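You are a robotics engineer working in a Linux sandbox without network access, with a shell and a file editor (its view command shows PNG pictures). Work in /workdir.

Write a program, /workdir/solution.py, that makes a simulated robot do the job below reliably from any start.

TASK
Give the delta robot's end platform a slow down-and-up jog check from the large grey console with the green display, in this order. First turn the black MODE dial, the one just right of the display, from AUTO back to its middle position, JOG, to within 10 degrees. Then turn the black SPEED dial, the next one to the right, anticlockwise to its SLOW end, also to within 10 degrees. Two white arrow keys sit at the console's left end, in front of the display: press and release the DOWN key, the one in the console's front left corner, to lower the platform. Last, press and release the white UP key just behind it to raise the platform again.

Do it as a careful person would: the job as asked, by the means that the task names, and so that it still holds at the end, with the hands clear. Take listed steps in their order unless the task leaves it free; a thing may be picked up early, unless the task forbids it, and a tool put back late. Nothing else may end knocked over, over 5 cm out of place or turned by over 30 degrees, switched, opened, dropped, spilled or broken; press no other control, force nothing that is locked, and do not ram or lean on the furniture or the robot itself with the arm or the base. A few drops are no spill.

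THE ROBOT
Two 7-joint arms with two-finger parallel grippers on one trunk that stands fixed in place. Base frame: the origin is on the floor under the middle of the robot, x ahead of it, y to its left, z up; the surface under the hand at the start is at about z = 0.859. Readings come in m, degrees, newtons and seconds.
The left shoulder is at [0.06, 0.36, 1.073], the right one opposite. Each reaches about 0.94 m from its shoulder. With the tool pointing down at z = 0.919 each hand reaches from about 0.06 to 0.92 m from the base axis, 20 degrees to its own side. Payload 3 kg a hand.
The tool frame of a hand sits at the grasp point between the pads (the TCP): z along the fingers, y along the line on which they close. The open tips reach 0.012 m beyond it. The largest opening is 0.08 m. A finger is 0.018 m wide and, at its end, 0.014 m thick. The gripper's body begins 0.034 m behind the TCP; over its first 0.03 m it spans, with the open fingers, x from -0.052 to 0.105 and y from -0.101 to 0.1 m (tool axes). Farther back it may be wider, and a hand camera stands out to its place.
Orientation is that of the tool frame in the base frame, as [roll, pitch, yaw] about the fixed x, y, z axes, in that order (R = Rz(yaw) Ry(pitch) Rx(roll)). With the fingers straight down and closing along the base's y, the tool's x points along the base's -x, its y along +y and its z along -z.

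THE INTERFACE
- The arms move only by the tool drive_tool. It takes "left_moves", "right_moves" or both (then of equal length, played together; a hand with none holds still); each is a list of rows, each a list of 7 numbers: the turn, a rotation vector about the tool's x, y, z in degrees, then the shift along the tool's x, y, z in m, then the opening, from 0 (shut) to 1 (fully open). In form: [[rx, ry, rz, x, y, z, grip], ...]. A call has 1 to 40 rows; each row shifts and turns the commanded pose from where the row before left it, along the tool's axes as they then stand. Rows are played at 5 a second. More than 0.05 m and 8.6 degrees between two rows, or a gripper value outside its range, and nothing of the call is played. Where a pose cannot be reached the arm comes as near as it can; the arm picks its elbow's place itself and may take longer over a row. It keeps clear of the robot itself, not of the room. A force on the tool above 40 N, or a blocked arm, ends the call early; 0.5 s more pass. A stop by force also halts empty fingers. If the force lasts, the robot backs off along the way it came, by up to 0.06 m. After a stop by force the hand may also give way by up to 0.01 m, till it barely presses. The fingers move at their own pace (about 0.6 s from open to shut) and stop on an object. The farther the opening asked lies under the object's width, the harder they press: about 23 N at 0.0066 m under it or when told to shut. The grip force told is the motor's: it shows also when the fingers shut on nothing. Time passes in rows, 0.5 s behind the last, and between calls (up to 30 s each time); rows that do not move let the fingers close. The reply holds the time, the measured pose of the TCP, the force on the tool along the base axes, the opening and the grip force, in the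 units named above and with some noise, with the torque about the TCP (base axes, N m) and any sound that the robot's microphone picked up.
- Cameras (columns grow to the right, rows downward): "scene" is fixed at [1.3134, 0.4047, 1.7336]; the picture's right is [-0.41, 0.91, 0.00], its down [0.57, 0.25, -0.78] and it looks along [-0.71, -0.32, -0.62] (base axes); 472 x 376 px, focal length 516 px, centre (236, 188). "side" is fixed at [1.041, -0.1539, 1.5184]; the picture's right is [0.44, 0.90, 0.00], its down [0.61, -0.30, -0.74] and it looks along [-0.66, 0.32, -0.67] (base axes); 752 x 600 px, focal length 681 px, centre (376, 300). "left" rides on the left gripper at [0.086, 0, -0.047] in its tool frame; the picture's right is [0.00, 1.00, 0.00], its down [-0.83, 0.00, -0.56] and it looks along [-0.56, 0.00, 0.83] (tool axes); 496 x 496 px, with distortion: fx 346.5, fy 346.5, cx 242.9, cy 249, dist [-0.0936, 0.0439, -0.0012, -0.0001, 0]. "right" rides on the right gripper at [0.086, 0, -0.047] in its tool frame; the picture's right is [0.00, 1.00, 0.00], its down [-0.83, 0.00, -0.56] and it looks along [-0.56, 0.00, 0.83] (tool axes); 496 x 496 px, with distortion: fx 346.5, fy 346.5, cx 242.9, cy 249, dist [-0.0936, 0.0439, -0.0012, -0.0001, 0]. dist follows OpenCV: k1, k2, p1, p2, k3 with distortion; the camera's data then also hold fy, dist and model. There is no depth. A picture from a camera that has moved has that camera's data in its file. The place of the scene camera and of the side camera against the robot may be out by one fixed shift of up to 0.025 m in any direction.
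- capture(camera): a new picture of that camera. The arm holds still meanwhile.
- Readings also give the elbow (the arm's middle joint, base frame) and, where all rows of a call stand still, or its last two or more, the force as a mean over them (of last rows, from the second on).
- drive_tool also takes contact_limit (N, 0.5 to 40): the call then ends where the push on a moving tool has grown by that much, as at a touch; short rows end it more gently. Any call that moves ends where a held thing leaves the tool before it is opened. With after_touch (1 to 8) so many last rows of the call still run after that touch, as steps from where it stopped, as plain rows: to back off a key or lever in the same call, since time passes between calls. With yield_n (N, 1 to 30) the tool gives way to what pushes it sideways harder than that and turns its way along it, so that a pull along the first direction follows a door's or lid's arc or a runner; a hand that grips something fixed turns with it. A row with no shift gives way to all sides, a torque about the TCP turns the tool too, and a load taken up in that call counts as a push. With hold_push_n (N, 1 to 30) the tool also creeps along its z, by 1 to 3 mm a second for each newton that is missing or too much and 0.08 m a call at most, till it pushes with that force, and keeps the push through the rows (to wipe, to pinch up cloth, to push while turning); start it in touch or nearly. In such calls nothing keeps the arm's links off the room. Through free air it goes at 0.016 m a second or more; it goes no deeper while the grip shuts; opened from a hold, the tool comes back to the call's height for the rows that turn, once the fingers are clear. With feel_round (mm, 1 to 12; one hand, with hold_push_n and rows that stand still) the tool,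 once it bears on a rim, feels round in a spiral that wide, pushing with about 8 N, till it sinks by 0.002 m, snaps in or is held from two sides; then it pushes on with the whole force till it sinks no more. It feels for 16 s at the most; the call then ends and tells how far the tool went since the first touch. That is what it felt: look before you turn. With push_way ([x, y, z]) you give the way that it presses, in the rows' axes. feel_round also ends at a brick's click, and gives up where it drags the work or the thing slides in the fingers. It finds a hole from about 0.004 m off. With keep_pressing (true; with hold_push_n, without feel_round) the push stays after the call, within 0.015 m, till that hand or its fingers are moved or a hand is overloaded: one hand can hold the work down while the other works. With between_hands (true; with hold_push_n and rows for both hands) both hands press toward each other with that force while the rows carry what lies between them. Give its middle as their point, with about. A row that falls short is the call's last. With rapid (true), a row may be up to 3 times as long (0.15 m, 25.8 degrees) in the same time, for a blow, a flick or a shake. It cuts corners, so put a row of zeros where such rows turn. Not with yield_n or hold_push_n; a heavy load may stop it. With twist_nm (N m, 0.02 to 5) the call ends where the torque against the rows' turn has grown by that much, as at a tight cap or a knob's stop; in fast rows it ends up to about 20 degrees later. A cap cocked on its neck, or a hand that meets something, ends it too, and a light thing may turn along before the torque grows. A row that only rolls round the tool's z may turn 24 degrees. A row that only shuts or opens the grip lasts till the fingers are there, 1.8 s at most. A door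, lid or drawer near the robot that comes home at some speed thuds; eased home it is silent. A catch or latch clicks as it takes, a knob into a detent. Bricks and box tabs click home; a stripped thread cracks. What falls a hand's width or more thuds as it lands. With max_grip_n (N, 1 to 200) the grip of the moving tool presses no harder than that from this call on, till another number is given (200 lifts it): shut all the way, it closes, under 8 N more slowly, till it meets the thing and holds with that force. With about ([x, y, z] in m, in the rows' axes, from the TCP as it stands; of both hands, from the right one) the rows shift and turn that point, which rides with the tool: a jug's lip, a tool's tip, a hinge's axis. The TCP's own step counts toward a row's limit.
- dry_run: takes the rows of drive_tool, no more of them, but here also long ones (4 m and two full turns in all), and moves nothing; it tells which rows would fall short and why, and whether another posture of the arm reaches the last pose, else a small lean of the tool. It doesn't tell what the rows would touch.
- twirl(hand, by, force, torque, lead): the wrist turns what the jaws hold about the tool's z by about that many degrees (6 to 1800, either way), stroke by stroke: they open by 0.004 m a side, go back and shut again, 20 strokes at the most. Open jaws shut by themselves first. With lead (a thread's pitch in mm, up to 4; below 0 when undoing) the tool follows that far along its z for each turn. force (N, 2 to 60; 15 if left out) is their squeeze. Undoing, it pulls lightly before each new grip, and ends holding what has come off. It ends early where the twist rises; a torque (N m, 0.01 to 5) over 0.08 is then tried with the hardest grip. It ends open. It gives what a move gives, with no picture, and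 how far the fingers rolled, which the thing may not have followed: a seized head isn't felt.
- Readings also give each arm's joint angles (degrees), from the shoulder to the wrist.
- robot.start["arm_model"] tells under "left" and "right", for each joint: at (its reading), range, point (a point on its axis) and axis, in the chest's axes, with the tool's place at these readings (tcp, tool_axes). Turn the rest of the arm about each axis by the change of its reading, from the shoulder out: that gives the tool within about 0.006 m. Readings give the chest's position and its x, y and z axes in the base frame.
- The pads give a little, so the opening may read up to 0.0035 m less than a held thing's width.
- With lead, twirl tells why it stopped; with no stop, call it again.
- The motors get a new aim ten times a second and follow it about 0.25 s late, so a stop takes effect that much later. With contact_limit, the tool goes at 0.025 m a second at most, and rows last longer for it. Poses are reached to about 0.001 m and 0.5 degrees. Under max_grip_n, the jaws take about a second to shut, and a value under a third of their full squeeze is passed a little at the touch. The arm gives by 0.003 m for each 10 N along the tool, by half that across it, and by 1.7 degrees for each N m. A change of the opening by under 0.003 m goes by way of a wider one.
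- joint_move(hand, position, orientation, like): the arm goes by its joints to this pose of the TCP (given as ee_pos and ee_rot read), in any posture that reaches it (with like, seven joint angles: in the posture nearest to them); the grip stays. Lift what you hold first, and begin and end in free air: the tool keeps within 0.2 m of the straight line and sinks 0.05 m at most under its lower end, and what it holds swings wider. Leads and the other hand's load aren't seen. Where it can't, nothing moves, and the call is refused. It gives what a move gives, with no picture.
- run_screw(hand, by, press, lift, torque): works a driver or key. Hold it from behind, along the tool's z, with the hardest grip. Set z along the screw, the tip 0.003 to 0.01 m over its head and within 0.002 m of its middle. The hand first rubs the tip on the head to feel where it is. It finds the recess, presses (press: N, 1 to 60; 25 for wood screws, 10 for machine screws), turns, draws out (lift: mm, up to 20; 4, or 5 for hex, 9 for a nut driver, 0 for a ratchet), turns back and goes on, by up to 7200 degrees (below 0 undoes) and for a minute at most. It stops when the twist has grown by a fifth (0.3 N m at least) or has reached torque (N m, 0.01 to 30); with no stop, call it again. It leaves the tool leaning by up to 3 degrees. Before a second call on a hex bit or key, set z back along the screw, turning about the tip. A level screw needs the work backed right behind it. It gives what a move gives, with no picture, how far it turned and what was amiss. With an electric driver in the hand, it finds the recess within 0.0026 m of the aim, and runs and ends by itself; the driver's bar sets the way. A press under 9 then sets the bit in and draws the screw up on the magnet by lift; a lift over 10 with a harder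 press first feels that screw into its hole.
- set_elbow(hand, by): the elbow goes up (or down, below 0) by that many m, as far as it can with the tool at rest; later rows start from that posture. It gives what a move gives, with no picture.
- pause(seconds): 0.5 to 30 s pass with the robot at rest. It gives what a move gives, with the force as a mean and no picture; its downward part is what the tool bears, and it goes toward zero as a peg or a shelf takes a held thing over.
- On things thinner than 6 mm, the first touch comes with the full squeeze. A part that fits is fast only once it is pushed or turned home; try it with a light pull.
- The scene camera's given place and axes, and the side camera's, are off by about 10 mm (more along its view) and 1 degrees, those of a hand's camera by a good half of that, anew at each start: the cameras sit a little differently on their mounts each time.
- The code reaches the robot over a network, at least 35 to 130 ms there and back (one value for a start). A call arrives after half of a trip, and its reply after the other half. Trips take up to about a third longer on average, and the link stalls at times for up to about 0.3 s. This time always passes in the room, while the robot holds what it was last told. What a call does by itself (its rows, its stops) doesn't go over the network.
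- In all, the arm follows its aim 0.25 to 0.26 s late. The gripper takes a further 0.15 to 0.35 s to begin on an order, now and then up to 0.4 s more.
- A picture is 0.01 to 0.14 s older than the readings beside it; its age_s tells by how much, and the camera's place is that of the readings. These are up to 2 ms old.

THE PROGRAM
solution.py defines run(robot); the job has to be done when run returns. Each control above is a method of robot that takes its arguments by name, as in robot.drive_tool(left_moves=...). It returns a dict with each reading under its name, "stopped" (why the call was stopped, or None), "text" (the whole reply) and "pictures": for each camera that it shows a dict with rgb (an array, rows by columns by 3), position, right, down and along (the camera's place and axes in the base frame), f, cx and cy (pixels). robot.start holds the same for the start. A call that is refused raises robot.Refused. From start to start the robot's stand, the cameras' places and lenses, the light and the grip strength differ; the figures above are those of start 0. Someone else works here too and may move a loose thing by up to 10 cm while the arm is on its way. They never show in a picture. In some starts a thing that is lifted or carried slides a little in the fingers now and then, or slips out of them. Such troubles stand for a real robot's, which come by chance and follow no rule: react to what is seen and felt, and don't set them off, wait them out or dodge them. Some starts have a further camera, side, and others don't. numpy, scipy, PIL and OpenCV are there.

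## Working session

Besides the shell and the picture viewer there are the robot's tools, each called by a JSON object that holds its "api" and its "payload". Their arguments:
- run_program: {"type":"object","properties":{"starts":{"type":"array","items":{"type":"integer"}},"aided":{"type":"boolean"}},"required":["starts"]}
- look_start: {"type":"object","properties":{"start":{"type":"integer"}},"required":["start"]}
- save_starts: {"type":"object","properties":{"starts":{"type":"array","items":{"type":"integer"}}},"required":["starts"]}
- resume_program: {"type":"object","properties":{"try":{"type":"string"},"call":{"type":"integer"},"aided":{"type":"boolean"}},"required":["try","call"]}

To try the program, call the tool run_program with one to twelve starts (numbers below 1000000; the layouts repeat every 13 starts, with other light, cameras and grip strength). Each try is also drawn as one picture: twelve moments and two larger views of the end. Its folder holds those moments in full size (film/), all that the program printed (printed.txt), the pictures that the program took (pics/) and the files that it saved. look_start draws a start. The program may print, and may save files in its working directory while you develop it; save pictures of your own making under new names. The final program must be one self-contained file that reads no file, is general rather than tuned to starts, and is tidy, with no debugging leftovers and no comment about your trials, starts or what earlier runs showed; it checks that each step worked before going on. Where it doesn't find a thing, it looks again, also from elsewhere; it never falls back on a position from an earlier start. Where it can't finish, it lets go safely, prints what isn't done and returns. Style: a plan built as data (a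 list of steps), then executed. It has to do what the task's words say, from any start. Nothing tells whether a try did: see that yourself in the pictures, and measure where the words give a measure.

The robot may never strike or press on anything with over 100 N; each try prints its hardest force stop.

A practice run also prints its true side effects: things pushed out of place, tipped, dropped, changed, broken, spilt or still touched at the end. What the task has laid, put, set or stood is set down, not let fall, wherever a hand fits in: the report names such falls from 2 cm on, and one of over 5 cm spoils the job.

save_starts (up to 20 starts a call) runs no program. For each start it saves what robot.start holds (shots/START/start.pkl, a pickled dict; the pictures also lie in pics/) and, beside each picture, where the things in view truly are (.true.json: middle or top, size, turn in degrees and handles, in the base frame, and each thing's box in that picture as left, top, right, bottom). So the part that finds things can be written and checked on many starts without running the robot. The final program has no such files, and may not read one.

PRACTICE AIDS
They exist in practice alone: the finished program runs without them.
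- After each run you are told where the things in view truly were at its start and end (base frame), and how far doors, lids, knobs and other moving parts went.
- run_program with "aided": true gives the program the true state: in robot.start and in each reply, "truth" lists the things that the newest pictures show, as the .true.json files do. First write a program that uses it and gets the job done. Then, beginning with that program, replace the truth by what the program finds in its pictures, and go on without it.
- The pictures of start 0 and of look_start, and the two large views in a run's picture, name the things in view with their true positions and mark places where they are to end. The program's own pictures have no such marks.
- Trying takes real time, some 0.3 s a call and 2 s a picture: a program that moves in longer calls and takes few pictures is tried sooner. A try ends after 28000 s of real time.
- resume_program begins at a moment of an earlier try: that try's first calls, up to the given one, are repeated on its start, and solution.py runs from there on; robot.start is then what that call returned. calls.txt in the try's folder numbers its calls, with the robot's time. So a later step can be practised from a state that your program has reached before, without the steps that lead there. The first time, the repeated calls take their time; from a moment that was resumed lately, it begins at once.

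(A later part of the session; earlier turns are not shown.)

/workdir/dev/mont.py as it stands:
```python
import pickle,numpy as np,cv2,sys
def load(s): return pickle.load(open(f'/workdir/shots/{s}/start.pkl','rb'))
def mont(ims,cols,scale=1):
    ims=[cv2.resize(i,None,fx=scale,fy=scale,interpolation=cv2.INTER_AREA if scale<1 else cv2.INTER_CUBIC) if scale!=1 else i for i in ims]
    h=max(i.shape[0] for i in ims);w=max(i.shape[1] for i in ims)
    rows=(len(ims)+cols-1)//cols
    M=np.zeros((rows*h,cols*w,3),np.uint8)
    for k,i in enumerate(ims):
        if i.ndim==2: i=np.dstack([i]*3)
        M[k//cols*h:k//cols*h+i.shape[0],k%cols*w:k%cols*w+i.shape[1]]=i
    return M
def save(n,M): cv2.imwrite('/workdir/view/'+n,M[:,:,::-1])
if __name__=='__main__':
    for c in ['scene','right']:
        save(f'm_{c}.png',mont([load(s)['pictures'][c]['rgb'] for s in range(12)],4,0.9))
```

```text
truly, at the start (base frame, m): mode dial middle [0.688, -0.02, 0.873], turned to 90.0 degrees (shut 0.0, open 90.0); speed dial middle [0.688, -0.122, 0.873], turned to 90.0 degrees (shut 0.0, open 90.0); down key middle [0.538, 0.158, 0.867], slid to -0.0 (shut 0.0, open 0.004); up key middle [0.608, 0.158, 0.867], slid to -0.0 (shut 0.0, open 0.004); vacuum switch middle [0.55, -0.218, 0.873], turned to 0.0 degrees (shut 0.0, open 90.0); reset key middle [0.538, -0.14, 0.867], slid to -0.0 (shut 0.0, open 0.004); cycle stop key middle [0.538, -0.085, 0.867], slid to -0.0 (shut 0.0, open 0.004); emergency stop button middle [0.676, -0.218, 0.889], slid to 0.0 (shut 0.0, open 0.008); jog-left key middle [0.574, 0.108, 0.867], slid to -0.0 (shut 0.0, open 0.004); start key middle [0.602, -0.085, 0.867], slid to -0.0 (shut 0.0, open 0.004); home key middle [0.538, -0.03, 0.867], slid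 to -0.0 (shut 0.0, open 0.004); vision lamp switch middle [0.56, -0.397, 0.873], turned to 90.0 degrees (shut 0.0, open 90.0); in key middle [0.616, 0.065, 0.867], slid to -0.0 (shut 0.0, open 0.004); turn key middle [0.602, -0.03, 0.867], slid to -0.0 (shut 0.0, open 0.004); out key middle [0.53, 0.065, 0.867], slid to -0.0 (shut 0.0, open 0.004); jog-right key middle [0.574, 0.022, 0.867], slid to -0.0 (shut 0.0, open 0.004)
truly, at the end (base frame, m): mode dial middle [0.688, -0.02, 0.873], turned to 44.7 degrees (shut 0.0, open 90.0); speed dial middle [0.688, -0.122, 0.873], turned to 0.0 degrees (shut 0.0, open 90.0); down key middle [0.538, 0.158, 0.867], slid to -0.0 (shut 0.0, open 0.004); up key middle [0.608, 0.158, 0.867], slid to -0.0 (shut 0.0, open 0.004); vision lamp switch middle [0.56, -0.397, 0.873], turned to 90.0 degrees (shut 0.0, open 90.0); main switch middle [0.56, -0.507, 0.872], turned to 90.0 degrees (shut 0.0, open 90.0); vacuum switch middle [0.55, -0.218, 0.873], turned to 0.0 degrees (shut 0.0, open 90.0); infeed belt switch middle [0.685, -0.383, 0.873], turned to 0.0 degrees (shut 0.0, open 90.0); outfeed belt switch middle [0.685, -0.453, 0.873], turned to 0.0 degrees (shut 0.0, open 90.0); sample tile middle [0.58, 0.45, 0.805], turned -84.0 degrees; emergency stop button middle [0.676, -0.218, 0.889], slid to 0.0 (shut 0.0, open 0.008); reset key middle [0.538, -0.14, 0.867], slid to -0.0 (shut 0.0, open 0.004); program dial middle [0.685, -0.525, 0.873], turned to 0.0 degrees (shut 0.0, open 90.0)
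truly, parts that move: mode dial turns from 0 (shut) to 90 (open) degrees: 90 at the start, 44.7 to 90 on the way, 44.7 at the end; speed dial turns from 0 (shut) to 90 (open) degrees: 90 at the start, -0 to 90 on the way, 0 at the end; down key slides from 0 (shut) to 4 (open) mm: -0 at the start, -0 to 4 on the way, -0 at the end; up key slides from 0 (shut) to 4 (open) mm: -0 at the start, -0 to 4 on the way, -0 at the end; vacuum switch turns from 0 (shut) to 90 (open) degrees: 0 at the start, 0 to 0 on the way, 0 at the end; reset key slides from 0 (shut) to 4 (open) mm: -0 at the start, -0 to -0 on the way, -0 at the end; cycle stop key slides from 0 (shut) to 4 (open) mm: -0 at the start, -0 to -0 on the way, -0 at the end; emergency stop button slides from 0 (shut) to 8 (open) mm: 0 at the start, 0 to 0 on the way, 0 at the end
find the console: found
turn MODE from AUTO to JOG: the pointer is -0.0 degrees from its mark
turn SPEED to SLOW: the pointer is -0.5 degrees from its mark
lower the platform with DOWN: the platform stands at 105 mm; it began at 170 mm
raise the platform with UP: the platform stands at 175 mm; it began at 170 mm
take the hands clear: both are up and aside
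The jog check is done.

start 1005: the program ran to its end; ended at 109 s after 86 calls; force stops 0; side effects: none; picture: runs/012_start1005/film.png
truly, at the start (base frame, m): mode dial middle [0.788, -0.07, 0.873], turned to 90.0 degrees (shut 0.0, open 90.0); speed dial middle [0.788, -0.172, 0.873], turned to 90.0 degrees (shut 0.0, open 90.0); down key middle [0.638, 0.108, 0.867], slid to -0.0 (shut 0.0, open 0.004); up key middle [0.708, 0.108, 0.867], slid to -0.0 (shut 0.0, open 0.004); vacuum switch middle [0.65, -0.268, 0.873], turned to 0.0 degrees (shut 0.0, open 90.0); vision lamp switch middle [0.66, -0.447, 0.873], turned to 90.0 degrees (shut 0.0, open 90.0); reset key middle [0.638, -0.19, 0.867], slid to -0.0 (shut 0.0, open 0.004); emergency stop button middle [0.776, -0.268, 0.889], slid to 0.0 (shut 0.0, open 0.008); cycle stop key middle [0.638, -0.135, 0.867], slid to -0.0 (shut 0.0, open 0.004); infeed belt switch middle [0.785, -0.433, 0.873], turned to 0.0 degrees (shut 0.0, open 90.0); start key middle [0.702, -0.135, 0.867], slid to -0.0 (shut 0.0, open 0.004); main switch middle [0.66, -0.557, 0.872], turned to 90.0 degrees (shut 0.0, open 90.0); home key middle [0.638, -0.08, 0.867], slid to -0.0 (shut 0.0, open 0.004); outfeed belt switch middle [0.785, -0.503, 0.873], turned to 0.0 degrees (shut 0.0, open 90.0); turn key middle [0.702, -0.08, 0.867], slid to -0.0 (shut 0.0, open 0.004); jog-left key middle [0.674, 0.058, 0.867], slid to -0.0 (shut 0.0, open 0.004)
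truly, at the end (base frame, m): mode dial middle [0.788, -0.07, 0.873], turned to 45.3 degrees (shut 0.0, open 90.0); speed dial middle [0.788, -0.172, 0.873], turned to -0.0 degrees (shut 0.0, open 90.0); down key middle [0.638, 0.108, 0.867], slid to -0.0 (shut 0.0, open 0.004); up key middle [0.708, 0.108, 0.867], slid to -0.0 (shut 0.0, open 0.004); vision lamp switch middle [0.66, -0.447, 0.873], turned to 90.0 degrees (shut 0.0, open 90.0); vacuum switch middle [0.65, -0.268, 0.873], turned to 0.0 degrees (shut 0.0, open 90.0); reset key middle [0.638, -0.19, 0.867], slid to -0.0 (shut 0.0, open 0.004); main switch middle [0.66, -0.557, 0.872], turned to 90.0 degrees (shut 0.0, open 90.0); cycle stop key middle [0.638, -0.135, 0.867], slid to -0.0 (shut 0.0, open 0.004); emergency stop button middle [0.776, -0.268, 0.889], slid to 0.0 (shut 0.0, open 0.008); infeed belt switch middle [0.785, -0.433, 0.873], turned to 0.0 degrees (shut 0.0, open 90.0); start key middle [0.702, -0.135, 0.867], slid to -0.0 (shut 0.0, open 0.004); outfeed belt switch middle [0.785, -0.503, 0.873], turned to 0.0 degrees (shut 0.0, open 90.0); home key middle [0.638, -0.08, 0.867], slid to -0.0 (shut 0.0, open 0.004)
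truly, parts that move: mode dial turns from 0 (shut) to 90 (open) degrees: 90 at the start, 44.4 to 90 on the way, 45.3 at the end; speed dial turns from 0 (shut) to 90 (open) degrees: 90 at the start, -0 to 90 on the way, -0 at the end; down key slides from 0 (shut) to 4 (open) mm: -0 at the start, -0 to 4 on the way, -0 at the end; up key slides from 0 (shut) to 4 (open) mm: -0 at the start, -0 to 4 on the way, -0 at the end; vacuum switch turns from 0 (shut) to 90 (open) degrees: 0 at the start, 0 to 0 on the way, 0 at the end; vision lamp switch turns from 0 (shut) to 90 (open) degrees: 90 at the start, 90 to 90 on the way, 90 at the end; reset key slides from 0 (shut) to 4 (open) mm: -0 at the start, -0 to -0 on the way, -0 at the end; emergency stop button slides from 0 (shut) to 8 (open) mm: 0 at the start, 0 to 0 on the way, 0 at the end
find the console: found
turn MODE from AUTO to JOG: the pointer is -0.4 degrees from its mark
turn SPEED to SLOW: the pointer is -0.6 degrees from its mark
lower the platform with DOWN: the platform stands at 105 mm; it began at 170 mm
raise the platform with UP: the platform stands at 175 mm; it began at 170 mm
take the hands clear: both are up and aside
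The jog check is done.

start 1006: the program ran to its end; ended at 113 s after 90 calls; force stops 0; side effects: none; picture: runs/012_start1006/film.png
truly, at the start (base frame, m): mode dial middle [0.738, -0.02, 0.873], turned to 90.0 degrees (shut 0.0, open 90.0); speed dial middle [0.738, -0.122, 0.873], turned to 90.0 degrees (shut 0.0, open 90.0); down key middle [0.588, 0.158, 0.867], slid to -0.0 (shut 0.0, open 0.004); up key middle [0.658, 0.158, 0.867], slid to -0.0 (shut 0.0, open 0.004); reset key middle [0.588, -0.14, 0.867], slid to -0.0 (shut 0.0, open 0.004); vacuum switch middle [0.6, -0.218, 0.873], turned to 0.0 degrees (shut 0.0, open 90.0); cycle stop key middle [0.588, -0.085, 0.867], slid to -0.0 (shut 0.0, open 0.004); home key middle [0.588, -0.03, 0.867], slid to -0.0 (shut 0.0, open 0.004); start key middle [0.652, -0.085, 0.867], slid to -0.0 (shut 0.0, open 0.004); emergency stop button middle [0.726, -0.218, 0.889], slid to 0.0 (shut 0.0, open 0.008); turn key middle [0.652, -0.03, 0.867], slid to -0.0 (shut 0.0, open 0.004); jog-right key middle [0.624, 0.022, 0.867], slid to -0.0 (shut 0.0, open 0.004); jog-left key middle [0.624, 0.108, 0.867], slid to -0.0 (shut 0.0, open 0.004); out key middle [0.58, 0.065, 0.867], slid to -0.0 (shut 0.0, open 0.004); vision lamp switch middle [0.61, -0.397, 0.873], turned to 90.0 degrees (shut 0.0, open 90.0); in key middle [0.666, 0.065, 0.867], slid to -0.0 (shut 0.0, open 0.004)
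truly, at the end (base frame, m): mode dial middle [0.738, -0.02, 0.873], turned to 44.9 degrees (shut 0.0, open 90.0); speed dial middle [0.738, -0.122, 0.873], turned to 0.0 degrees (shut 0.0, open 90.0); down key middle [0.588, 0.158, 0.867], slid to -0.0 (shut 0.0, open 0.004); up key middle [0.658, 0.158, 0.867], slid to -0.0 (shut 0.0, open 0.004); vision lamp switch middle [0.61, -0.397, 0.873], turned to 90.0 degrees (shut 0.0, open 90.0); main switch middle [0.61, -0.507, 0.872], turned to 90.0 degrees (shut 0.0, open 90.0); vacuum switch middle [0.6, -0.218, 0.873], turned to 0.0 degrees (shut 0.0, open 90.0); reset key middle [0.588, -0.14, 0.867], slid to -0.0 (shut 0.0, open 0.004); infeed belt switch middle [0.735, -0.383, 0.873], turned to 0.0 degrees (shut 0.0, open 90.0); outfeed belt switch middle [0.735, -0.453, 0.873], turned to 0.0 degrees (shut 0.0, open 90.0); emergency stop button middle [0.726, -0.218, 0.889], slid to 0.0 (shut 0.0, open 0.008); program dial middle [0.735, -0.525, 0.873], turned to 0.0 degrees (shut 0.0, open 90.0)
truly, parts that move: mode dial turns from 0 (shut) to 90 (open) degrees: 90 at the start, 44.6 to 90 on the way, 44.9 at the end; speed dial turns from 0 (shut) to 90 (open) degrees: 90 at the start, -0 to 90 on the way, 0 at the end; down key slides from 0 (shut) to 4 (open) mm: -0 at the start, -0 to 4 on the way, -0 at the end; up key slides from 0 (shut) to 4 (open) mm: -0 at the start, -0 to 4 on the way, -0 at the end; reset key slides from 0 (shut) to 4 (open) mm: -0 at the start, -0 to -0 on the way, -0 at the end; vacuum switch turns from 0 (shut) to 90 (open) degrees: 0 at the start, 0 to 0 on the way, 0 at the end; cycle stop key slides from 0 (shut) to 4 (open) mm: -0 at the start, -0 to -0 on the way,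 -0 at the end; home key slides from 0 (shut) to 4 (open) mm: -0 at the start, -0 to -0 on the way, -0 at the end
find the console: found
turn MODE from AUTO to JOG: the pointer is +0.4 degrees from its mark
turn SPEED to SLOW: the pointer is +0.1 degrees from its mark
lower the platform with DOWN: the platform stands at 100 mm; it began at 170 mm
raise the platform with UP: the platform stands at 175 mm; it began at 170 mm
take the hands clear: both are up and aside
The jog check is done.

start 1007: the program ran to its end; ended at 113 s after 89 calls; force stops 0; side effects: none; picture: runs/012_start1007/film.png
truly, at the start (base frame, m): mode dial middle [0.688, -0.02, 0.873], turned to 90.0 degrees (shut 0.0, open 90.0); speed dial middle [0.688, -0.122, 0.873], turned to 90.0 degrees (shut 0.0, open 90.0); down key middle [0.538, 0.158, 0.867], slid to -0.0 (shut 0.0, open 0.004); up key middle [0.608, 0.158, 0.867], slid to -0.0 (shut 0.0, open 0.004); emergency stop button middle [0.676, -0.218, 0.889], slid to 0.0 (shut 0.0, open 0.008); vacuum switch middle [0.55, -0.218, 0.873], turned to 0.0 degrees (shut 0.0, open 90.0); jog-left key middle [0.574, 0.108, 0.867], slid to -0.0 (shut 0.0, open 0.004); reset key middle [0.538, -0.14, 0.867], slid to -0.0 (shut 0.0, open 0.004); start key middle [0.602, -0.085, 0.867], slid to -0.0 (shut 0.0, open 0.004); out key middle [0.53, 0.065, 0.867], slid to -0.0 (shut 0.0, open 0.004); cycle stop key middle [0.538, -0.085, 0.867], slid to -0.0 (shut 0.0, open 0.004); in key middle [0.616, 0.065, 0.867], slid to -0.0 (shut 0.0, open 0.004); infeed belt switch middle [0.685, -0.383, 0.873], turned to 0.0 degrees (shut 0.0, open 90.0); vision lamp switch middle [0.56, -0.397, 0.873], turned to 90.0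 degrees (shut 0.0, open 90.0); turn key middle [0.602, -0.03, 0.867], slid to -0.0 (shut 0.0, open 0.004); jog-right key middle [0.574, 0.022, 0.867], slid to -0.0 (shut 0.0, open 0.004)
truly, at the end (base frame, m): mode dial middle [0.688, -0.02, 0.873], turned to 45.2 degrees (shut 0.0, open 90.0); speed dial middle [0.688, -0.122, 0.873], turned to 0.0 degrees (shut 0.0, open 90.0); down key middle [0.538, 0.158, 0.867], slid to -0.0 (shut 0.0, open 0.004); up key middle [0.608, 0.158, 0.867], slid to -0.0 (shut 0.0, open 0.004); vision lamp switch middle [0.56, -0.397, 0.873], turned to 90.0 degrees (shut 0.0, open 90.0); main switch middle [0.56, -0.507, 0.872], turned to 90.0 degrees (shut 0.0, open 90.0); sample tile middle [0.58, 0.45, 0.805], turned -84.0 degrees; vacuum switch middle [0.55, -0.218, 0.873], turned to 0.0 degrees (shut 0.0, open 90.0); infeed belt switch middle [0.685, -0.383, 0.873], turned to 0.0 degrees (shut 0.0, open 90.0); outfeed belt switch middle [0.685, -0.453, 0.873], turned to 0.0 degrees (shut 0.0, open 90.0); jog-left key middle [0.574, 0.108, 0.867], slid to -0.0 (shut 0.0, open 0.004); emergency stop button middle [0.676, -0.218, 0.889], slid to 0.0 (shut 0.0, open 0.008); reset key middle [0.538, -0.14, 0.867], slid to -0.0 (shut 0.0, open 0.004); program dial middle [0.685, -0.525, 0.873], turned to 0.0 degrees (shut 0.0, open 90.0); out key middle [0.53, 0.065, 0.867], slid to -0.0 (shut 0.0, open 0.004); sample tile middle [0.59, 0.635, 0.809], turned -89.0 degrees
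truly, parts that move: mode dial turns from 0 (shut) to 90 (open) degrees: 90 at the start, 44.6 to 90 on the way, 45.2 at the end; speed dial turns from 0 (shut) to 90 (open) degrees: 90 at the start, -0 to 90 on the way, 0 at the end; down key slides from 0 (shut) to 4 (open) mm: -0 at the start, -0 to 4 on the way, -0 at the end; up key slides from 0 (shut) to 4 (open) mm: -0 at the start, -0 to 4 on the way, -0 at the end; emergency stop button slides from 0 (shut) to 8 (open) mm: 0 at the start, 0 to 0 on the way, 0 at the end; vacuum switch turns from 0 (shut) to 90 (open) degrees: 0 at the start, 0 to 0 on the way, 0 at the end; jog-left key slides from 0 (shut) to 4 (open) mm: -0 at the start, -0 to -0 on the way, -0 at the end; reset key slides from 0 (shut) to 4 (open) mm: -0 at the start, -0 to -0 on the way, -0 at the end
find the console: found
turn MODE from AUTO to JOG: the pointer is -0.8 degrees from its mark
turn SPEED to SLOW: the pointer is -0.2 degrees from its mark
lower the platform with DOWN: the platform stands at 100 mm; it began at 170 mm
raise the platform with UP: the platform stands at 175 mm; it began at 170 mm
take the hands clear: both are up and aside
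The jog check is done.

start 1008: the program ran to its end; ended at 110 s after 89 calls; force stops 0; side effects: none; picture: runs/012_start1008/film.png
truly, at the start (base frame, m): mode dial middle [0.788, -0.07, 0.873], turned to 90.0 degrees (shut 0.0, open 90.0); speed dial middle [0.788, -0.172, 0.873], turned to 90.0 degrees (shut 0.0, open 90.0); down key middle [0.638, 0.108, 0.867], slid to -0.0 (shut 0.0, open 0.004); up key middle [0.708, 0.108, 0.867], slid to -0.0 (shut 0.0, open 0.004); vacuum switch middle [0.65, -0.268, 0.873], turned to 0.0 degrees (shut 0.0, open 90.0); reset key middle [0.638, -0.19, 0.867], slid to -0.0 (shut 0.0, open 0.004); cycle stop key middle [0.638, -0.135, 0.867], slid to -0.0 (shut 0.0, open 0.004); start key middle [0.702, -0.135, 0.867], slid to -0.0 (shut 0.0, open 0.004); emergency stop button middle [0.776, -0.268, 0.889], slid to 0.0 (shut 0.0, open 0.008); home key middle [0.638, -0.08, 0.867], slid to -0.0 (shut 0.0, open 0.004); turn key middle [0.702, -0.08, 0.867], slid to -0.0 (shut 0.0, open 0.004); vision lamp switch middle [0.66, -0.447, 0.873], turned to 90.0 degrees (shut 0.0, open 90.0); jog-right key middle [0.674, -0.028, 0.867], slid to -0.0 (shut 0.0, open 0.004); out key middle [0.63, 0.015, 0.867], slid to -0.0 (shut 0.0, open 0.004); infeed belt switch middle [0.785, -0.433, 0.873], turned to 0.0 degrees (shut 0.0, open 90.0); in key middle [0.716, 0.015, 0.867], slid to -0.0 (shut 0.0, open 0.004)
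truly, at the end (base frame, m): mode dial middle [0.788, -0.07, 0.873], turned to 44.8 degrees (shut 0.0, open 90.0); speed dial middle [0.788, -0.172, 0.873], turned to 0.0 degrees (shut 0.0, open 90.0); down key middle [0.638, 0.108, 0.867], slid to -0.0 (shut 0.0, open 0.004); up key middle [0.708, 0.108, 0.867], slid to -0.0 (shut 0.0, open 0.004); vision lamp switch middle [0.66, -0.447, 0.873], turned to 90.0 degrees (shut 0.0, open 90.0); vacuum switch middle [0.65, -0.268, 0.873], turned to 0.0 degrees (shut 0.0, open 90.0); reset key middle [0.638, -0.19, 0.867], slid to -0.0 (shut 0.0, open 0.004); main switch middle [0.66, -0.557, 0.872], turned to 90.0 degrees (shut 0.0, open 90.0); cycle stop key middle [0.638, -0.135, 0.867], slid to -0.0 (shut 0.0, open 0.004); emergency stop button middle [0.776, -0.268, 0.889], slid to 0.0 (shut 0.0, open 0.008); infeed belt switch middle [0.785, -0.433, 0.873], turned to 0.0 degrees (shut 0.0, open 90.0); start key middle [0.702, -0.135, 0.867], slid to -0.0 (shut 0.0, open 0.004); outfeed belt switch middle [0.785, -0.503, 0.873], turned to 0.0 degrees (shut 0.0, open 90.0); home key middle [0.638, -0.08, 0.867], slid to -0.0 (shut 0.0, open 0.004)
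truly, parts that move: mode dial turns from 0 (shut) to 90 (open) degrees: 90 at the start, 44.6 to 90 on the way, 44.8 at the end; speed dial turns from 0 (shut) to 90 (open) degrees: 90 at the start, -0 to 90 on the way, 0 at the end; down key slides from 0 (shut) to 4 (open) mm: -0 at the start, -0 to 4 on the way, -0 at the end; up key slides from 0 (shut) to 4 (open) mm: -0 at the start, -0 to 4 on the way, -0 at the end; vacuum switch turns from 0 (shut) to 90 (open) degrees: 0 at the start, 0 to 0 on the way, 0 at the end; reset key slides from 0 (shut) to 4 (open) mm: -0 at the start, -0 to -0 on the way, -0 at the end; cycle stop key slides from 0 (shut) to 4 (open) mm: -0 at the start, -0 to -0 on the way, -0 at the end; start key slides from 0 (shut) to 4 (open) mm: -0 at the start, -0 to -0 on the way, -0 at the end
find the console: found
turn MODE from AUTO to JOG: the pointer is -0.3 degrees from its mark
turn SPEED to SLOW: the pointer is -0.3 degrees from its mark
lower the platform with DOWN: the platform stands at 110 mm; it began at 170 mm
raise the platform with UP: the platform stands at 170 mm; it began at 170 mm
take the hands clear: both are up and aside
The jog check is done.

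start 1009: the program ran to its end; ended at 116 s after 89 calls; force stops 0; side effects: none; picture: runs/012_start1009/film.png
truly, at the start (base frame, m): mode dial middle [0.738, -0.02, 0.873], turned to 90.0 degrees (shut 0.0, open 90.0); speed dial middle [0.738, -0.122, 0.873], turned to 90.0 degrees (shut 0.0, open 90.0); down key middle [0.588, 0.158, 0.867], slid to -0.0 (shut 0.0, open 0.004); up key middle [0.658, 0.158, 0.867], slid to -0.0 (shut 0.0, open 0.004); vacuum switch middle [0.6, -0.218, 0.873], turned to 0.0 degrees (shut 0.0, open 90.0); reset key middle [0.588, -0.14, 0.867], slid to -0.0 (shut 0.0, open 0.004); cycle stop key middle [0.588, -0.085, 0.867], slid to -0.0 (shut 0.0, open 0.004); emergency stop button middle [0.726, -0.218, 0.889], slid to 0.0 (shut 0.0, open 0.008); start key middle [0.652, -0.085, 0.867], slid to -0.0 (shut 0.0, open 0.004); home key middle [0.588, -0.03, 0.867], slid to -0.0 (shut 0.0, open 0.004); turn key middle [0.652, -0.03, 0.867], slid to -0.0 (shut 0.0, open 0.004); vision lamp switch middle [0.61, -0.397, 0.873], turned to 90.0 degrees (shut 0.0, open 90.0); jog-right key middle [0.624, 0.022, 0.867], slid to -0.0 (shut 0.0, open 0.004); infeed belt switch middle [0.735, -0.383, 0.873], turned to 0.0 degrees (shut 0.0, open 90.0); out key middle [0.58, 0.065, 0.867], slid to -0.0 (shut 0.0, open 0.004); jog-left key middle [0.624, 0.108, 0.867], slid to -0.0 (shut 0.0, open 0.004)
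truly, at the end (base frame, m): mode dial middle [0.738, -0.02, 0.873], turned to 45.0 degrees (shut 0.0, open 90.0); speed dial middle [0.738, -0.122, 0.873], turned to 0.0 degrees (shut 0.0, open 90.0); down key middle [0.588, 0.158, 0.867], slid to -0.0 (shut 0.0, open 0.004); up key middle [0.658, 0.158, 0.867], slid to -0.0 (shut 0.0, open 0.004); vision lamp switch middle [0.61, -0.397, 0.873], turned to 90.0 degrees (shut 0.0, open 90.0); main switch middle [0.61, -0.507, 0.872], turned to 90.0 degrees (shut 0.0, open 90.0); vacuum switch middle [0.6, -0.218, 0.873], turned to 0.0 degrees (shut 0.0, open 90.0); reset key middle [0.588, -0.14, 0.867], slid to -0.0 (shut 0.0, open 0.004); infeed belt switch middle [0.735, -0.383, 0.873], turned to 0.0 degrees (shut 0.0, open 90.0); outfeed belt switch middle [0.735, -0.453, 0.873], turned to 0.0 degrees (shut 0.0, open 90.0); emergency stop button middle [0.726, -0.218, 0.889], slid to 0.0 (shut 0.0, open 0.008); program dial middle [0.735, -0.525, 0.873], turned to 0.0 degrees (shut 0.0, open 90.0); cycle stop key middle [0.588, -0.085, 0.867], slid to -0.0 (shut 0.0, open 0.004); start key middle [0.652, -0.085, 0.867], slid to -0.0 (shut 0.0, open 0.004); sample tile middle [0.63, 0.45, 0.805], turned -84.0 degrees
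truly, parts that move: mode dial turns from 0 (shut) to 90 (open) degrees: 90 at the start, 45 to 90 on the way, 45 at the end; speed dial turns from 0 (shut) to 90 (open) degrees: 90 at the start, -0 to 90 on the way, 0 at the end; down key slides from 0 (shut) to 4 (open) mm: -0 at the start, -0 to 4 on the way, -0 at the end; up key slides from 0 (shut) to 4 (open) mm: -0 at the start, -0 to 4 on the way, -0 at the end; vacuum switch turns from 0 (shut) to 90 (open) degrees: 0 at the start, 0 to 0 on the way, 0 at the end; reset key slides from 0 (shut) to 4 (open) mm: -0 at the start, -0 to -0 on the way, -0 at the end; cycle stop key slides from 0 (shut) to 4 (open) mm: -0 at the start, -0 to -0 on the way, -0 at the end; emergency stop button slides from 0 (shut) to 8 (open) mm: 0 at the start, 0 to 0 on the way, 0 at the end
find the console: found
turn MODE from AUTO to JOG: the pointer is -0.3 degrees from its mark
turn SPEED to SLOW: the pointer is -0.4 degrees from its mark
lower the platform with DOWN: the platform stands at 100 mm; it began at 170 mm
raise the platform with UP: the platform stands at 175 mm; it began at 170 mm
take the hands clear: both are up and aside
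The jog check is done.

start 1010: the program ran to its end; ended at 106 s after 87 calls; force stops 0; side effects: none; picture: runs/012_start1010/film.png
truly, at the start (base frame, m): mode dial middle [0.688, -0.02, 0.873], turned to 90.0 degrees (shut 0.0, open 90.0); speed dial middle [0.688, -0.122, 0.873], turned to 90.0 degrees (shut 0.0, open 90.0); down key middle [0.538, 0.158, 0.867], slid to -0.0 (shut 0.0, open 0.004); up key middle [0.608, 0.158, 0.867], slid to -0.0 (shut 0.0, open 0.004); vacuum switch middle [0.55, -0.218, 0.873], turned to 0.0 degrees (shut 0.0, open 90.0); reset key middle [0.538, -0.14, 0.867], slid to -0.0 (shut 0.0, open 0.004); cycle stop key middle [0.538, -0.085, 0.867], slid to -0.0 (shut 0.0, open 0.004); emergency stop button middle [0.676, -0.218, 0.889], slid to 0.0 (shut 0.0, open 0.008); start key middle [0.602, -0.085, 0.867], slid to -0.0 (shut 0.0, open 0.004); vision lamp switch middle [0.56, -0.397, 0.873], turned to 90.0 degrees (shut 0.0, open 90.0); home key middle [0.538, -0.03, 0.867], slid to -0.0 (shut 0.0, open 0.004); jog-left key middle [0.574, 0.108, 0.867], slid to -0.0 (shut 0.0, open 0.004); turn key middle [0.602, -0.03, 0.867], slid to -0.0 (shut 0.0, open 0.004); out key middle [0.53, 0.065, 0.867], slid to -0.0 (shut 0.0, open 0.004); jog-right key middle [0.574, 0.022, 0.867], slid to -0.0 (shut 0.0, open 0.004); sample tile middle [0.58, 0.45, 0.805], turned -84.0 degrees
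truly, at the end (base frame, m): mode dial middle [0.688, -0.02, 0.873], turned to 45.2 degrees (shut 0.0, open 90.0); speed dial middle [0.688, -0.122, 0.873], turned to -0.0 degrees (shut 0.0, open 90.0); down key middle [0.538, 0.158, 0.867], slid to -0.0 (shut 0.0, open 0.004); up key middle [0.608, 0.158, 0.867], slid to -0.0 (shut 0.0, open 0.004); vision lamp switch middle [0.56, -0.397, 0.873], turned to 90.0 degrees (shut 0.0, open 90.0); main switch middle [0.56, -0.507, 0.872], turned to 90.0 degrees (shut 0.0, open 90.0); vacuum switch middle [0.55, -0.218, 0.873], turned to 0.0 degrees (shut 0.0, open 90.0); infeed belt switch middle [0.685, -0.383, 0.873], turned to 0.0 degrees (shut 0.0, open 90.0); outfeed belt switch middle [0.685, -0.453, 0.873], turned to 0.0 degrees (shut 0.0, open 90.0); sample tile middle [0.58, 0.45, 0.805], turned -84.0 degrees; reset key middle [0.538, -0.14, 0.867], slid to -0.0 (shut 0.0, open 0.004); emergency stop button middle [0.676, -0.218, 0.889], slid to 0.0 (shut 0.0, open 0.008); program dial middle [0.685, -0.525, 0.873], turned to 0.0 degrees (shut 0.0, open 90.0); jog-left key middle [0.574, 0.108, 0.867], slid to -0.0 (shut 0.0, open 0.004); cycle stop key middle [0.538, -0.085, 0.867], slid to -0.0 (shut 0.0, open 0.004); out key middle [0.53, 0.065, 0.867], slid to -0.0 (shut 0.0, open 0.004)
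truly, parts that move: mode dial turns from 0 (shut) to 90 (open) degrees: 90 at the start, 44.4 to 90 on the way, 45.2 at the end; speed dial turns from 0 (shut) to 90 (open) degrees: 90 at the start, -0 to 90 on the way, -0 at the end; down key slides from 0 (shut) to 4 (open) mm: -0 at the start, -0 to 4 on the way, -0 at the end; up key slides from 0 (shut) to 4 (open) mm: -0 at the start, -0 to 4 on the way, -0 at the end; vacuum switch turns from 0 (shut) to 90 (open) degrees: 0 at the start, 0 to 0 on the way, 0 at the end; reset key slides from 0 (shut) to 4 (open) mm: -0 at the start, -0 to -0 on the way, -0 at the end; cycle stop key slides from 0 (shut) to 4 (open) mm: -0 at the start, -0 to -0 on the way, -0 at the end; emergency stop button slides from 0 (shut) to 8 (open) mm: 0 at the start, 0 to 0 on the way, 0 at the end
find the console: found
turn MODE from AUTO to JOG: the pointer is -0.5 degrees from its mark
turn SPEED to SLOW: the pointer is +0.0 degrees from its mark
lower the platform with DOWN: the platform stands at 105 mm; it began at 170 mm
raise the platform with UP: the platform stands at 175 mm; it began at 170 mm
take the hands clear: both are up and aside
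The jog check is done.

start 1011: the program ran to its end; ended at 112 s after 85 calls; force stops 0; side effects: none; picture: runs/012_start1011/film.png
truly, at the start (base frame, m): mode dial middle [0.788, -0.07, 0.873], turned to 90.0 degrees (shut 0.0, open 90.0); speed dial middle [0.788, -0.172, 0.873], turned to 90.0 degrees (shut 0.0, open 90.0); down key middle [0.638, 0.108, 0.867], slid to -0.0 (shut 0.0, open 0.004); up key middle [0.708, 0.108, 0.867], slid to -0.0 (shut 0.0, open 0.004); jog-left key middle [0.674, 0.058, 0.867], slid to -0.0 (shut 0.0, open 0.004); vacuum switch middle [0.65, -0.268, 0.873], turned to 0.0 degrees (shut 0.0, open 90.0); reset key middle [0.638, -0.19, 0.867], slid to -0.0 (shut 0.0, open 0.004); sample tile middle [0.68, 0.4, 0.805], turned -84.0 degrees; cycle stop key middle [0.638, -0.135, 0.867], slid to -0.0 (shut 0.0, open 0.004); out key middle [0.63, 0.015, 0.867], slid to -0.0 (shut 0.0, open 0.004); in key middle [0.716, 0.015, 0.867], slid to -0.0 (shut 0.0, open 0.004); home key middle [0.638, -0.08, 0.867], slid to -0.0 (shut 0.0, open 0.004); start key middle [0.702, -0.135, 0.867], slid to -0.0 (shut 0.0, open 0.004); vision lamp switch middle [0.66, -0.447, 0.873], turned to 90.0 degrees (shut 0.0, open 90.0); jog-right key middle [0.674, -0.028, 0.867], slid to -0.0 (shut 0.0, open 0.004); emergency stop button middle [0.776, -0.268, 0.889], slid to 0.0 (shut 0.0, open 0.008)
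truly, at the end (base frame, m): mode dial middle [0.788, -0.07, 0.873], turned to 45.0 degrees (shut 0.0, open 90.0); speed dial middle [0.788, -0.172, 0.873], turned to 0.0 degrees (shut 0.0, open 90.0); down key middle [0.638, 0.108, 0.867], slid to -0.0 (shut 0.0, open 0.004); up key middle [0.708, 0.108, 0.867], slid to -0.0 (shut 0.0, open 0.004); vision lamp switch middle [0.66, -0.447, 0.873], turned to 90.0 degrees (shut 0.0, open 90.0); vacuum switch middle [0.65, -0.268, 0.873], turned to 0.0 degrees (shut 0.0, open 90.0); sample tile middle [0.68, 0.4, 0.805], turned -84.0 degrees
truly, parts that move: mode dial turns from 0 (shut) to 90 (open) degrees: 90 at the start, 44.9 to 90 on the way, 45 at the end; speed dial turns from 0 (shut) to 90 (open) degrees: 90 at the start, -0 to 90 on the way, 0 at the end; down key slides from 0 (shut) to 4 (open) mm: -0 at the start, -0 to 4 on the way, -0 at the end; up key slides from 0 (shut) to 4 (open) mm: -0 at the start, -0 to 4 on the way, -0 at the end; jog-left key slides from 0 (shut) to 4 (open) mm: -0 at the start, -0 to -0 on the way, -0 at the end; vacuum switch turns from 0 (shut) to 90 (open) degrees: 0 at the start, 0 to 0 on the way, 0 at the end; reset key slides from 0 (shut) to 4 (open) mm: -0 at the start, -0 to -0 on the way, -0 at the end; cycle stop key slides from 0 (shut) to 4 (open) mm: -0 at the start, -0 to -0 on the way, -0 at the end
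find the console: found
turn MODE from AUTO to JOG: the pointer is -0.3 degrees from its mark
turn SPEED to SLOW: the pointer is -0.2 degrees from its mark
lower the platform with DOWN: the platform stands at 105 mm; it began at 170 mm
raise the platform with UP: the platform stands at 175 mm; it began at 170 mm
take the hands clear: both are up and aside
The jog check is done.

start 1012: the program ran to its end; ended at 104 s after 87 calls; force stops 0; side effects: none; picture: runs/012_start1012/film.png
truly, at the start (base frame, m): mode dial middle [0.738, -0.02, 0.873], turned to 90.0 degrees (shut 0.0, open 90.0); speed dial middle [0.738, -0.122, 0.873], turned to 90.0 degrees (shut 0.0, open 90.0); down key middle [0.588, 0.158, 0.867], slid to -0.0 (shut 0.0, open 0.004); up key middle [0.658, 0.158, 0.867], slid to -0.0 (shut 0.0, open 0.004); jog-left key middle [0.624, 0.108, 0.867], slid to -0.0 (shut 0.0, open 0.004); out key middle [0.58, 0.065, 0.867], slid to -0.0 (shut 0.0, open 0.004); reset key middle [0.588, -0.14, 0.867], slid to -0.0 (shut 0.0, open 0.004); vacuum switch middle [0.6, -0.218, 0.873], turned to 0.0 degrees (shut 0.0, open 90.0); cycle stop key middle [0.588, -0.085, 0.867], slid to -0.0 (shut 0.0, open 0.004); home key middle [0.588, -0.03, 0.867], slid to -0.0 (shut 0.0, open 0.004); start key middle [0.652, -0.085, 0.867], slid to -0.0 (shut 0.0, open 0.004); in key middle [0.666, 0.065, 0.867], slid to -0.0 (shut 0.0, open 0.004); jog-right key middle [0.624, 0.022, 0.867], slid to -0.0 (shut 0.0, open 0.004); emergency stop button middle [0.726, -0.218, 0.889], slid to 0.0 (shut 0.0, open 0.008); turn key middle [0.652, -0.03, 0.867], slid to -0.0 (shut 0.0, open 0.004); sample tile middle [0.63, 0.45, 0.805],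 turned -84.0 degrees
truly, at the end (base frame, m): mode dial middle [0.738, -0.02, 0.873], turned to 45.1 degrees (shut 0.0, open 90.0); speed dial middle [0.738, -0.122, 0.873], turned to -0.0 degrees (shut 0.0, open 90.0); down key middle [0.588, 0.158, 0.867], slid to -0.0 (shut 0.0, open 0.004); up key middle [0.658, 0.158, 0.867], slid to -0.0 (shut 0.0, open 0.004); vision lamp switch middle [0.61, -0.397, 0.873], turned to 90.0 degrees (shut 0.0, open 90.0); sample tile middle [0.63, 0.45, 0.805], turned -84.0 degrees; main switch middle [0.61, -0.507, 0.872], turned to 90.0 degrees (shut 0.0, open 90.0); vacuum switch middle [0.6, -0.218, 0.873], turned to 0.0 degrees (shut 0.0, open 90.0); jog-left key middle [0.624, 0.108, 0.867], slid to -0.0 (shut 0.0, open 0.004); out key middle [0.58, 0.065, 0.867], slid to -0.0 (shut 0.0, open 0.004)
truly, parts that move: mode dial turns from 0 (shut) to 90 (open) degrees: 90 at the start, 44.6 to 90 on the way, 45.1 at the end; speed dial turns from 0 (shut) to 90 (open) degrees: 90 at the start, -0 to 90 on the way, -0 at the end; down key slides from 0 (shut) to 4 (open) mm: -0 at the start, -0 to 4 on the way, -0 at the end; up key slides from 0 (shut) to 4 (open) mm: -0 at the start, -0 to 4 on the way, -0 at the end; jog-left key slides from 0 (shut) to 4 (open) mm: -0 at the start, -0 to -0 on the way, -0 at the end; out key slides from 0 (shut) to 4 (open) mm: -0 at the start, -0 to -0 on the way, -0 at the end; reset key slides from 0 (shut) to 4 (open) mm: -0 at the start, -0 to -0 on the way, -0 at the end; vacuum switch turns from 0 (shut) to 90 (open) degrees: 0 at the start, 0 to 0 on the way, 0 at the end
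find the console: found
turn MODE from AUTO to JOG: the pointer is +0.0 degrees from its mark
turn SPEED to SLOW: the pointer is +0.2 degrees from its mark
lower the platform with DOWN: the platform stands at 110 mm; it began at 170 mm
raise the platform with UP: the platform stands at 170 mm; it began at 170 mm
take the hands clear: both are up and aside
The jog check is done.
```

```bash
cd /workdir/dev; cat > t10.py <<'EOF'
from mont import *
import glob
ims=[];ends=[]
for s in range(1001,1013):
    d=f'../runs/012_start{s}'
    L=sorted(glob.glob(d+'/pics/*_left.png')); print(s,len(L),end='; ')
    for f in (L[-5],L[-3],L[-1]):
        im=cv2.imread(f)[:,:,::-1]; ims.append(np.ascontiguousarray(np.rot90(im[190:345,70:420],2)))
    ends.append(cv2.imread(sorted(glob.glob(d+'/film/*'))[-1])[:,:,::-1])
save('e5.png',mont(ims,6,0.7)); save('e6.png',mont(ends,4,0.8))
EOF
python t10.py; cmp ../solution.py ../runs/012_start1012/solution.py && echo same; grep -n -i -E "truth|open\(|pickle|start [0-9]|trial|debug" ../solution.py
```

```text
1001 11; 1002 11; 1003 11; 1004 11; 1005 11; 1006 11; 1007 11; 1008 11; 1009 11; 1010 11; 1011 11; 1012 11; same
```

View /workdir/view/e5.png

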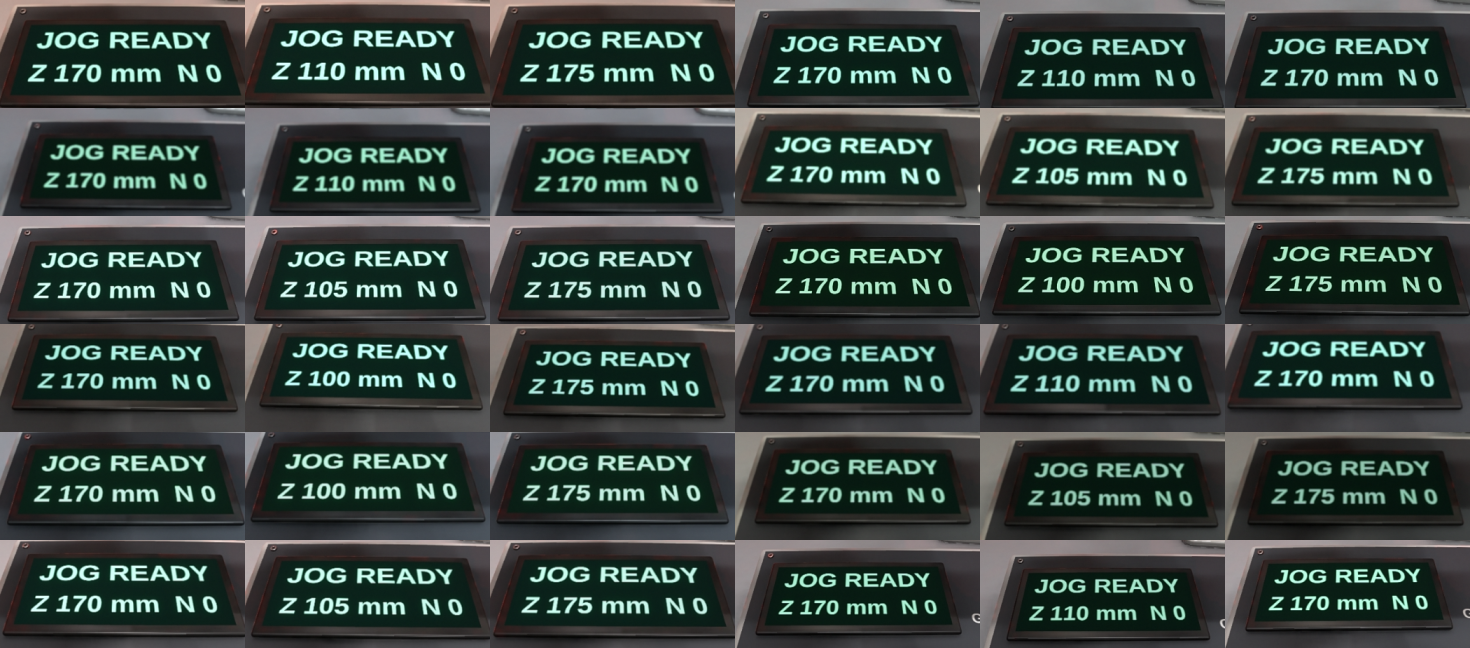

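View /workdir/view/e6.png

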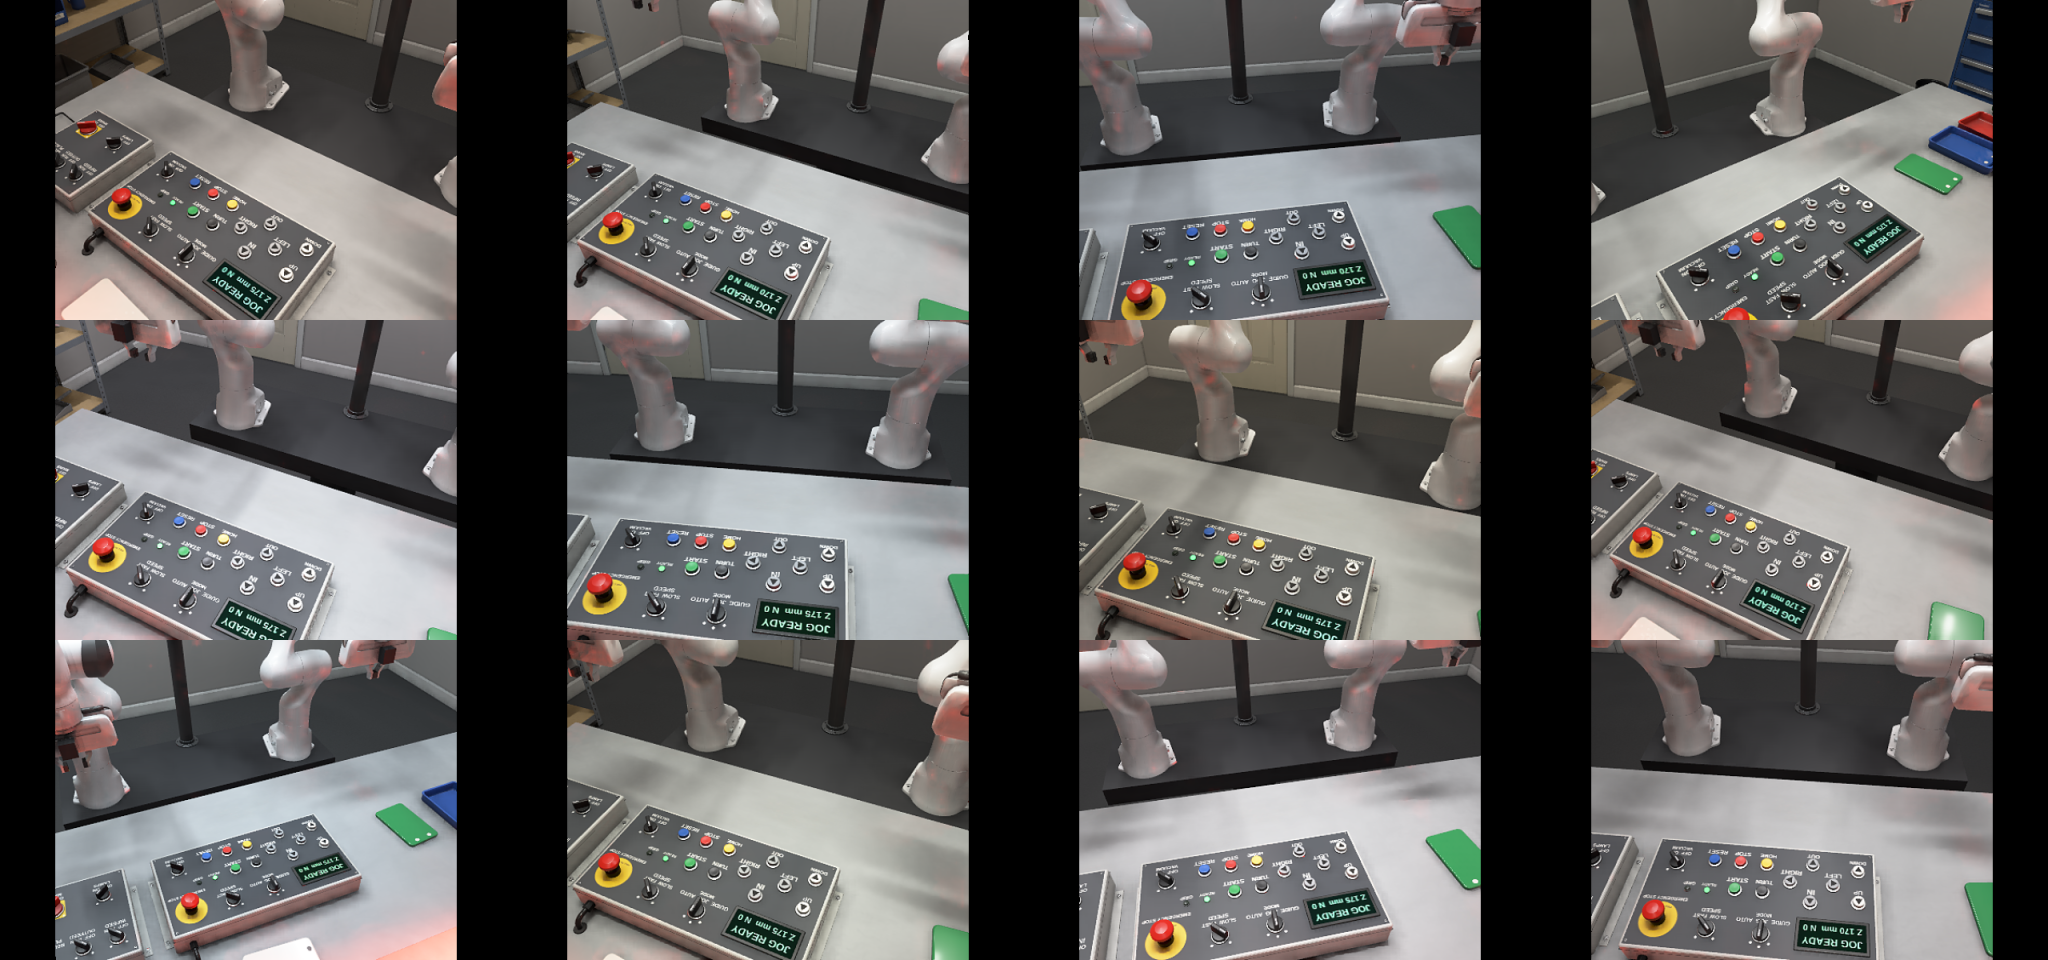

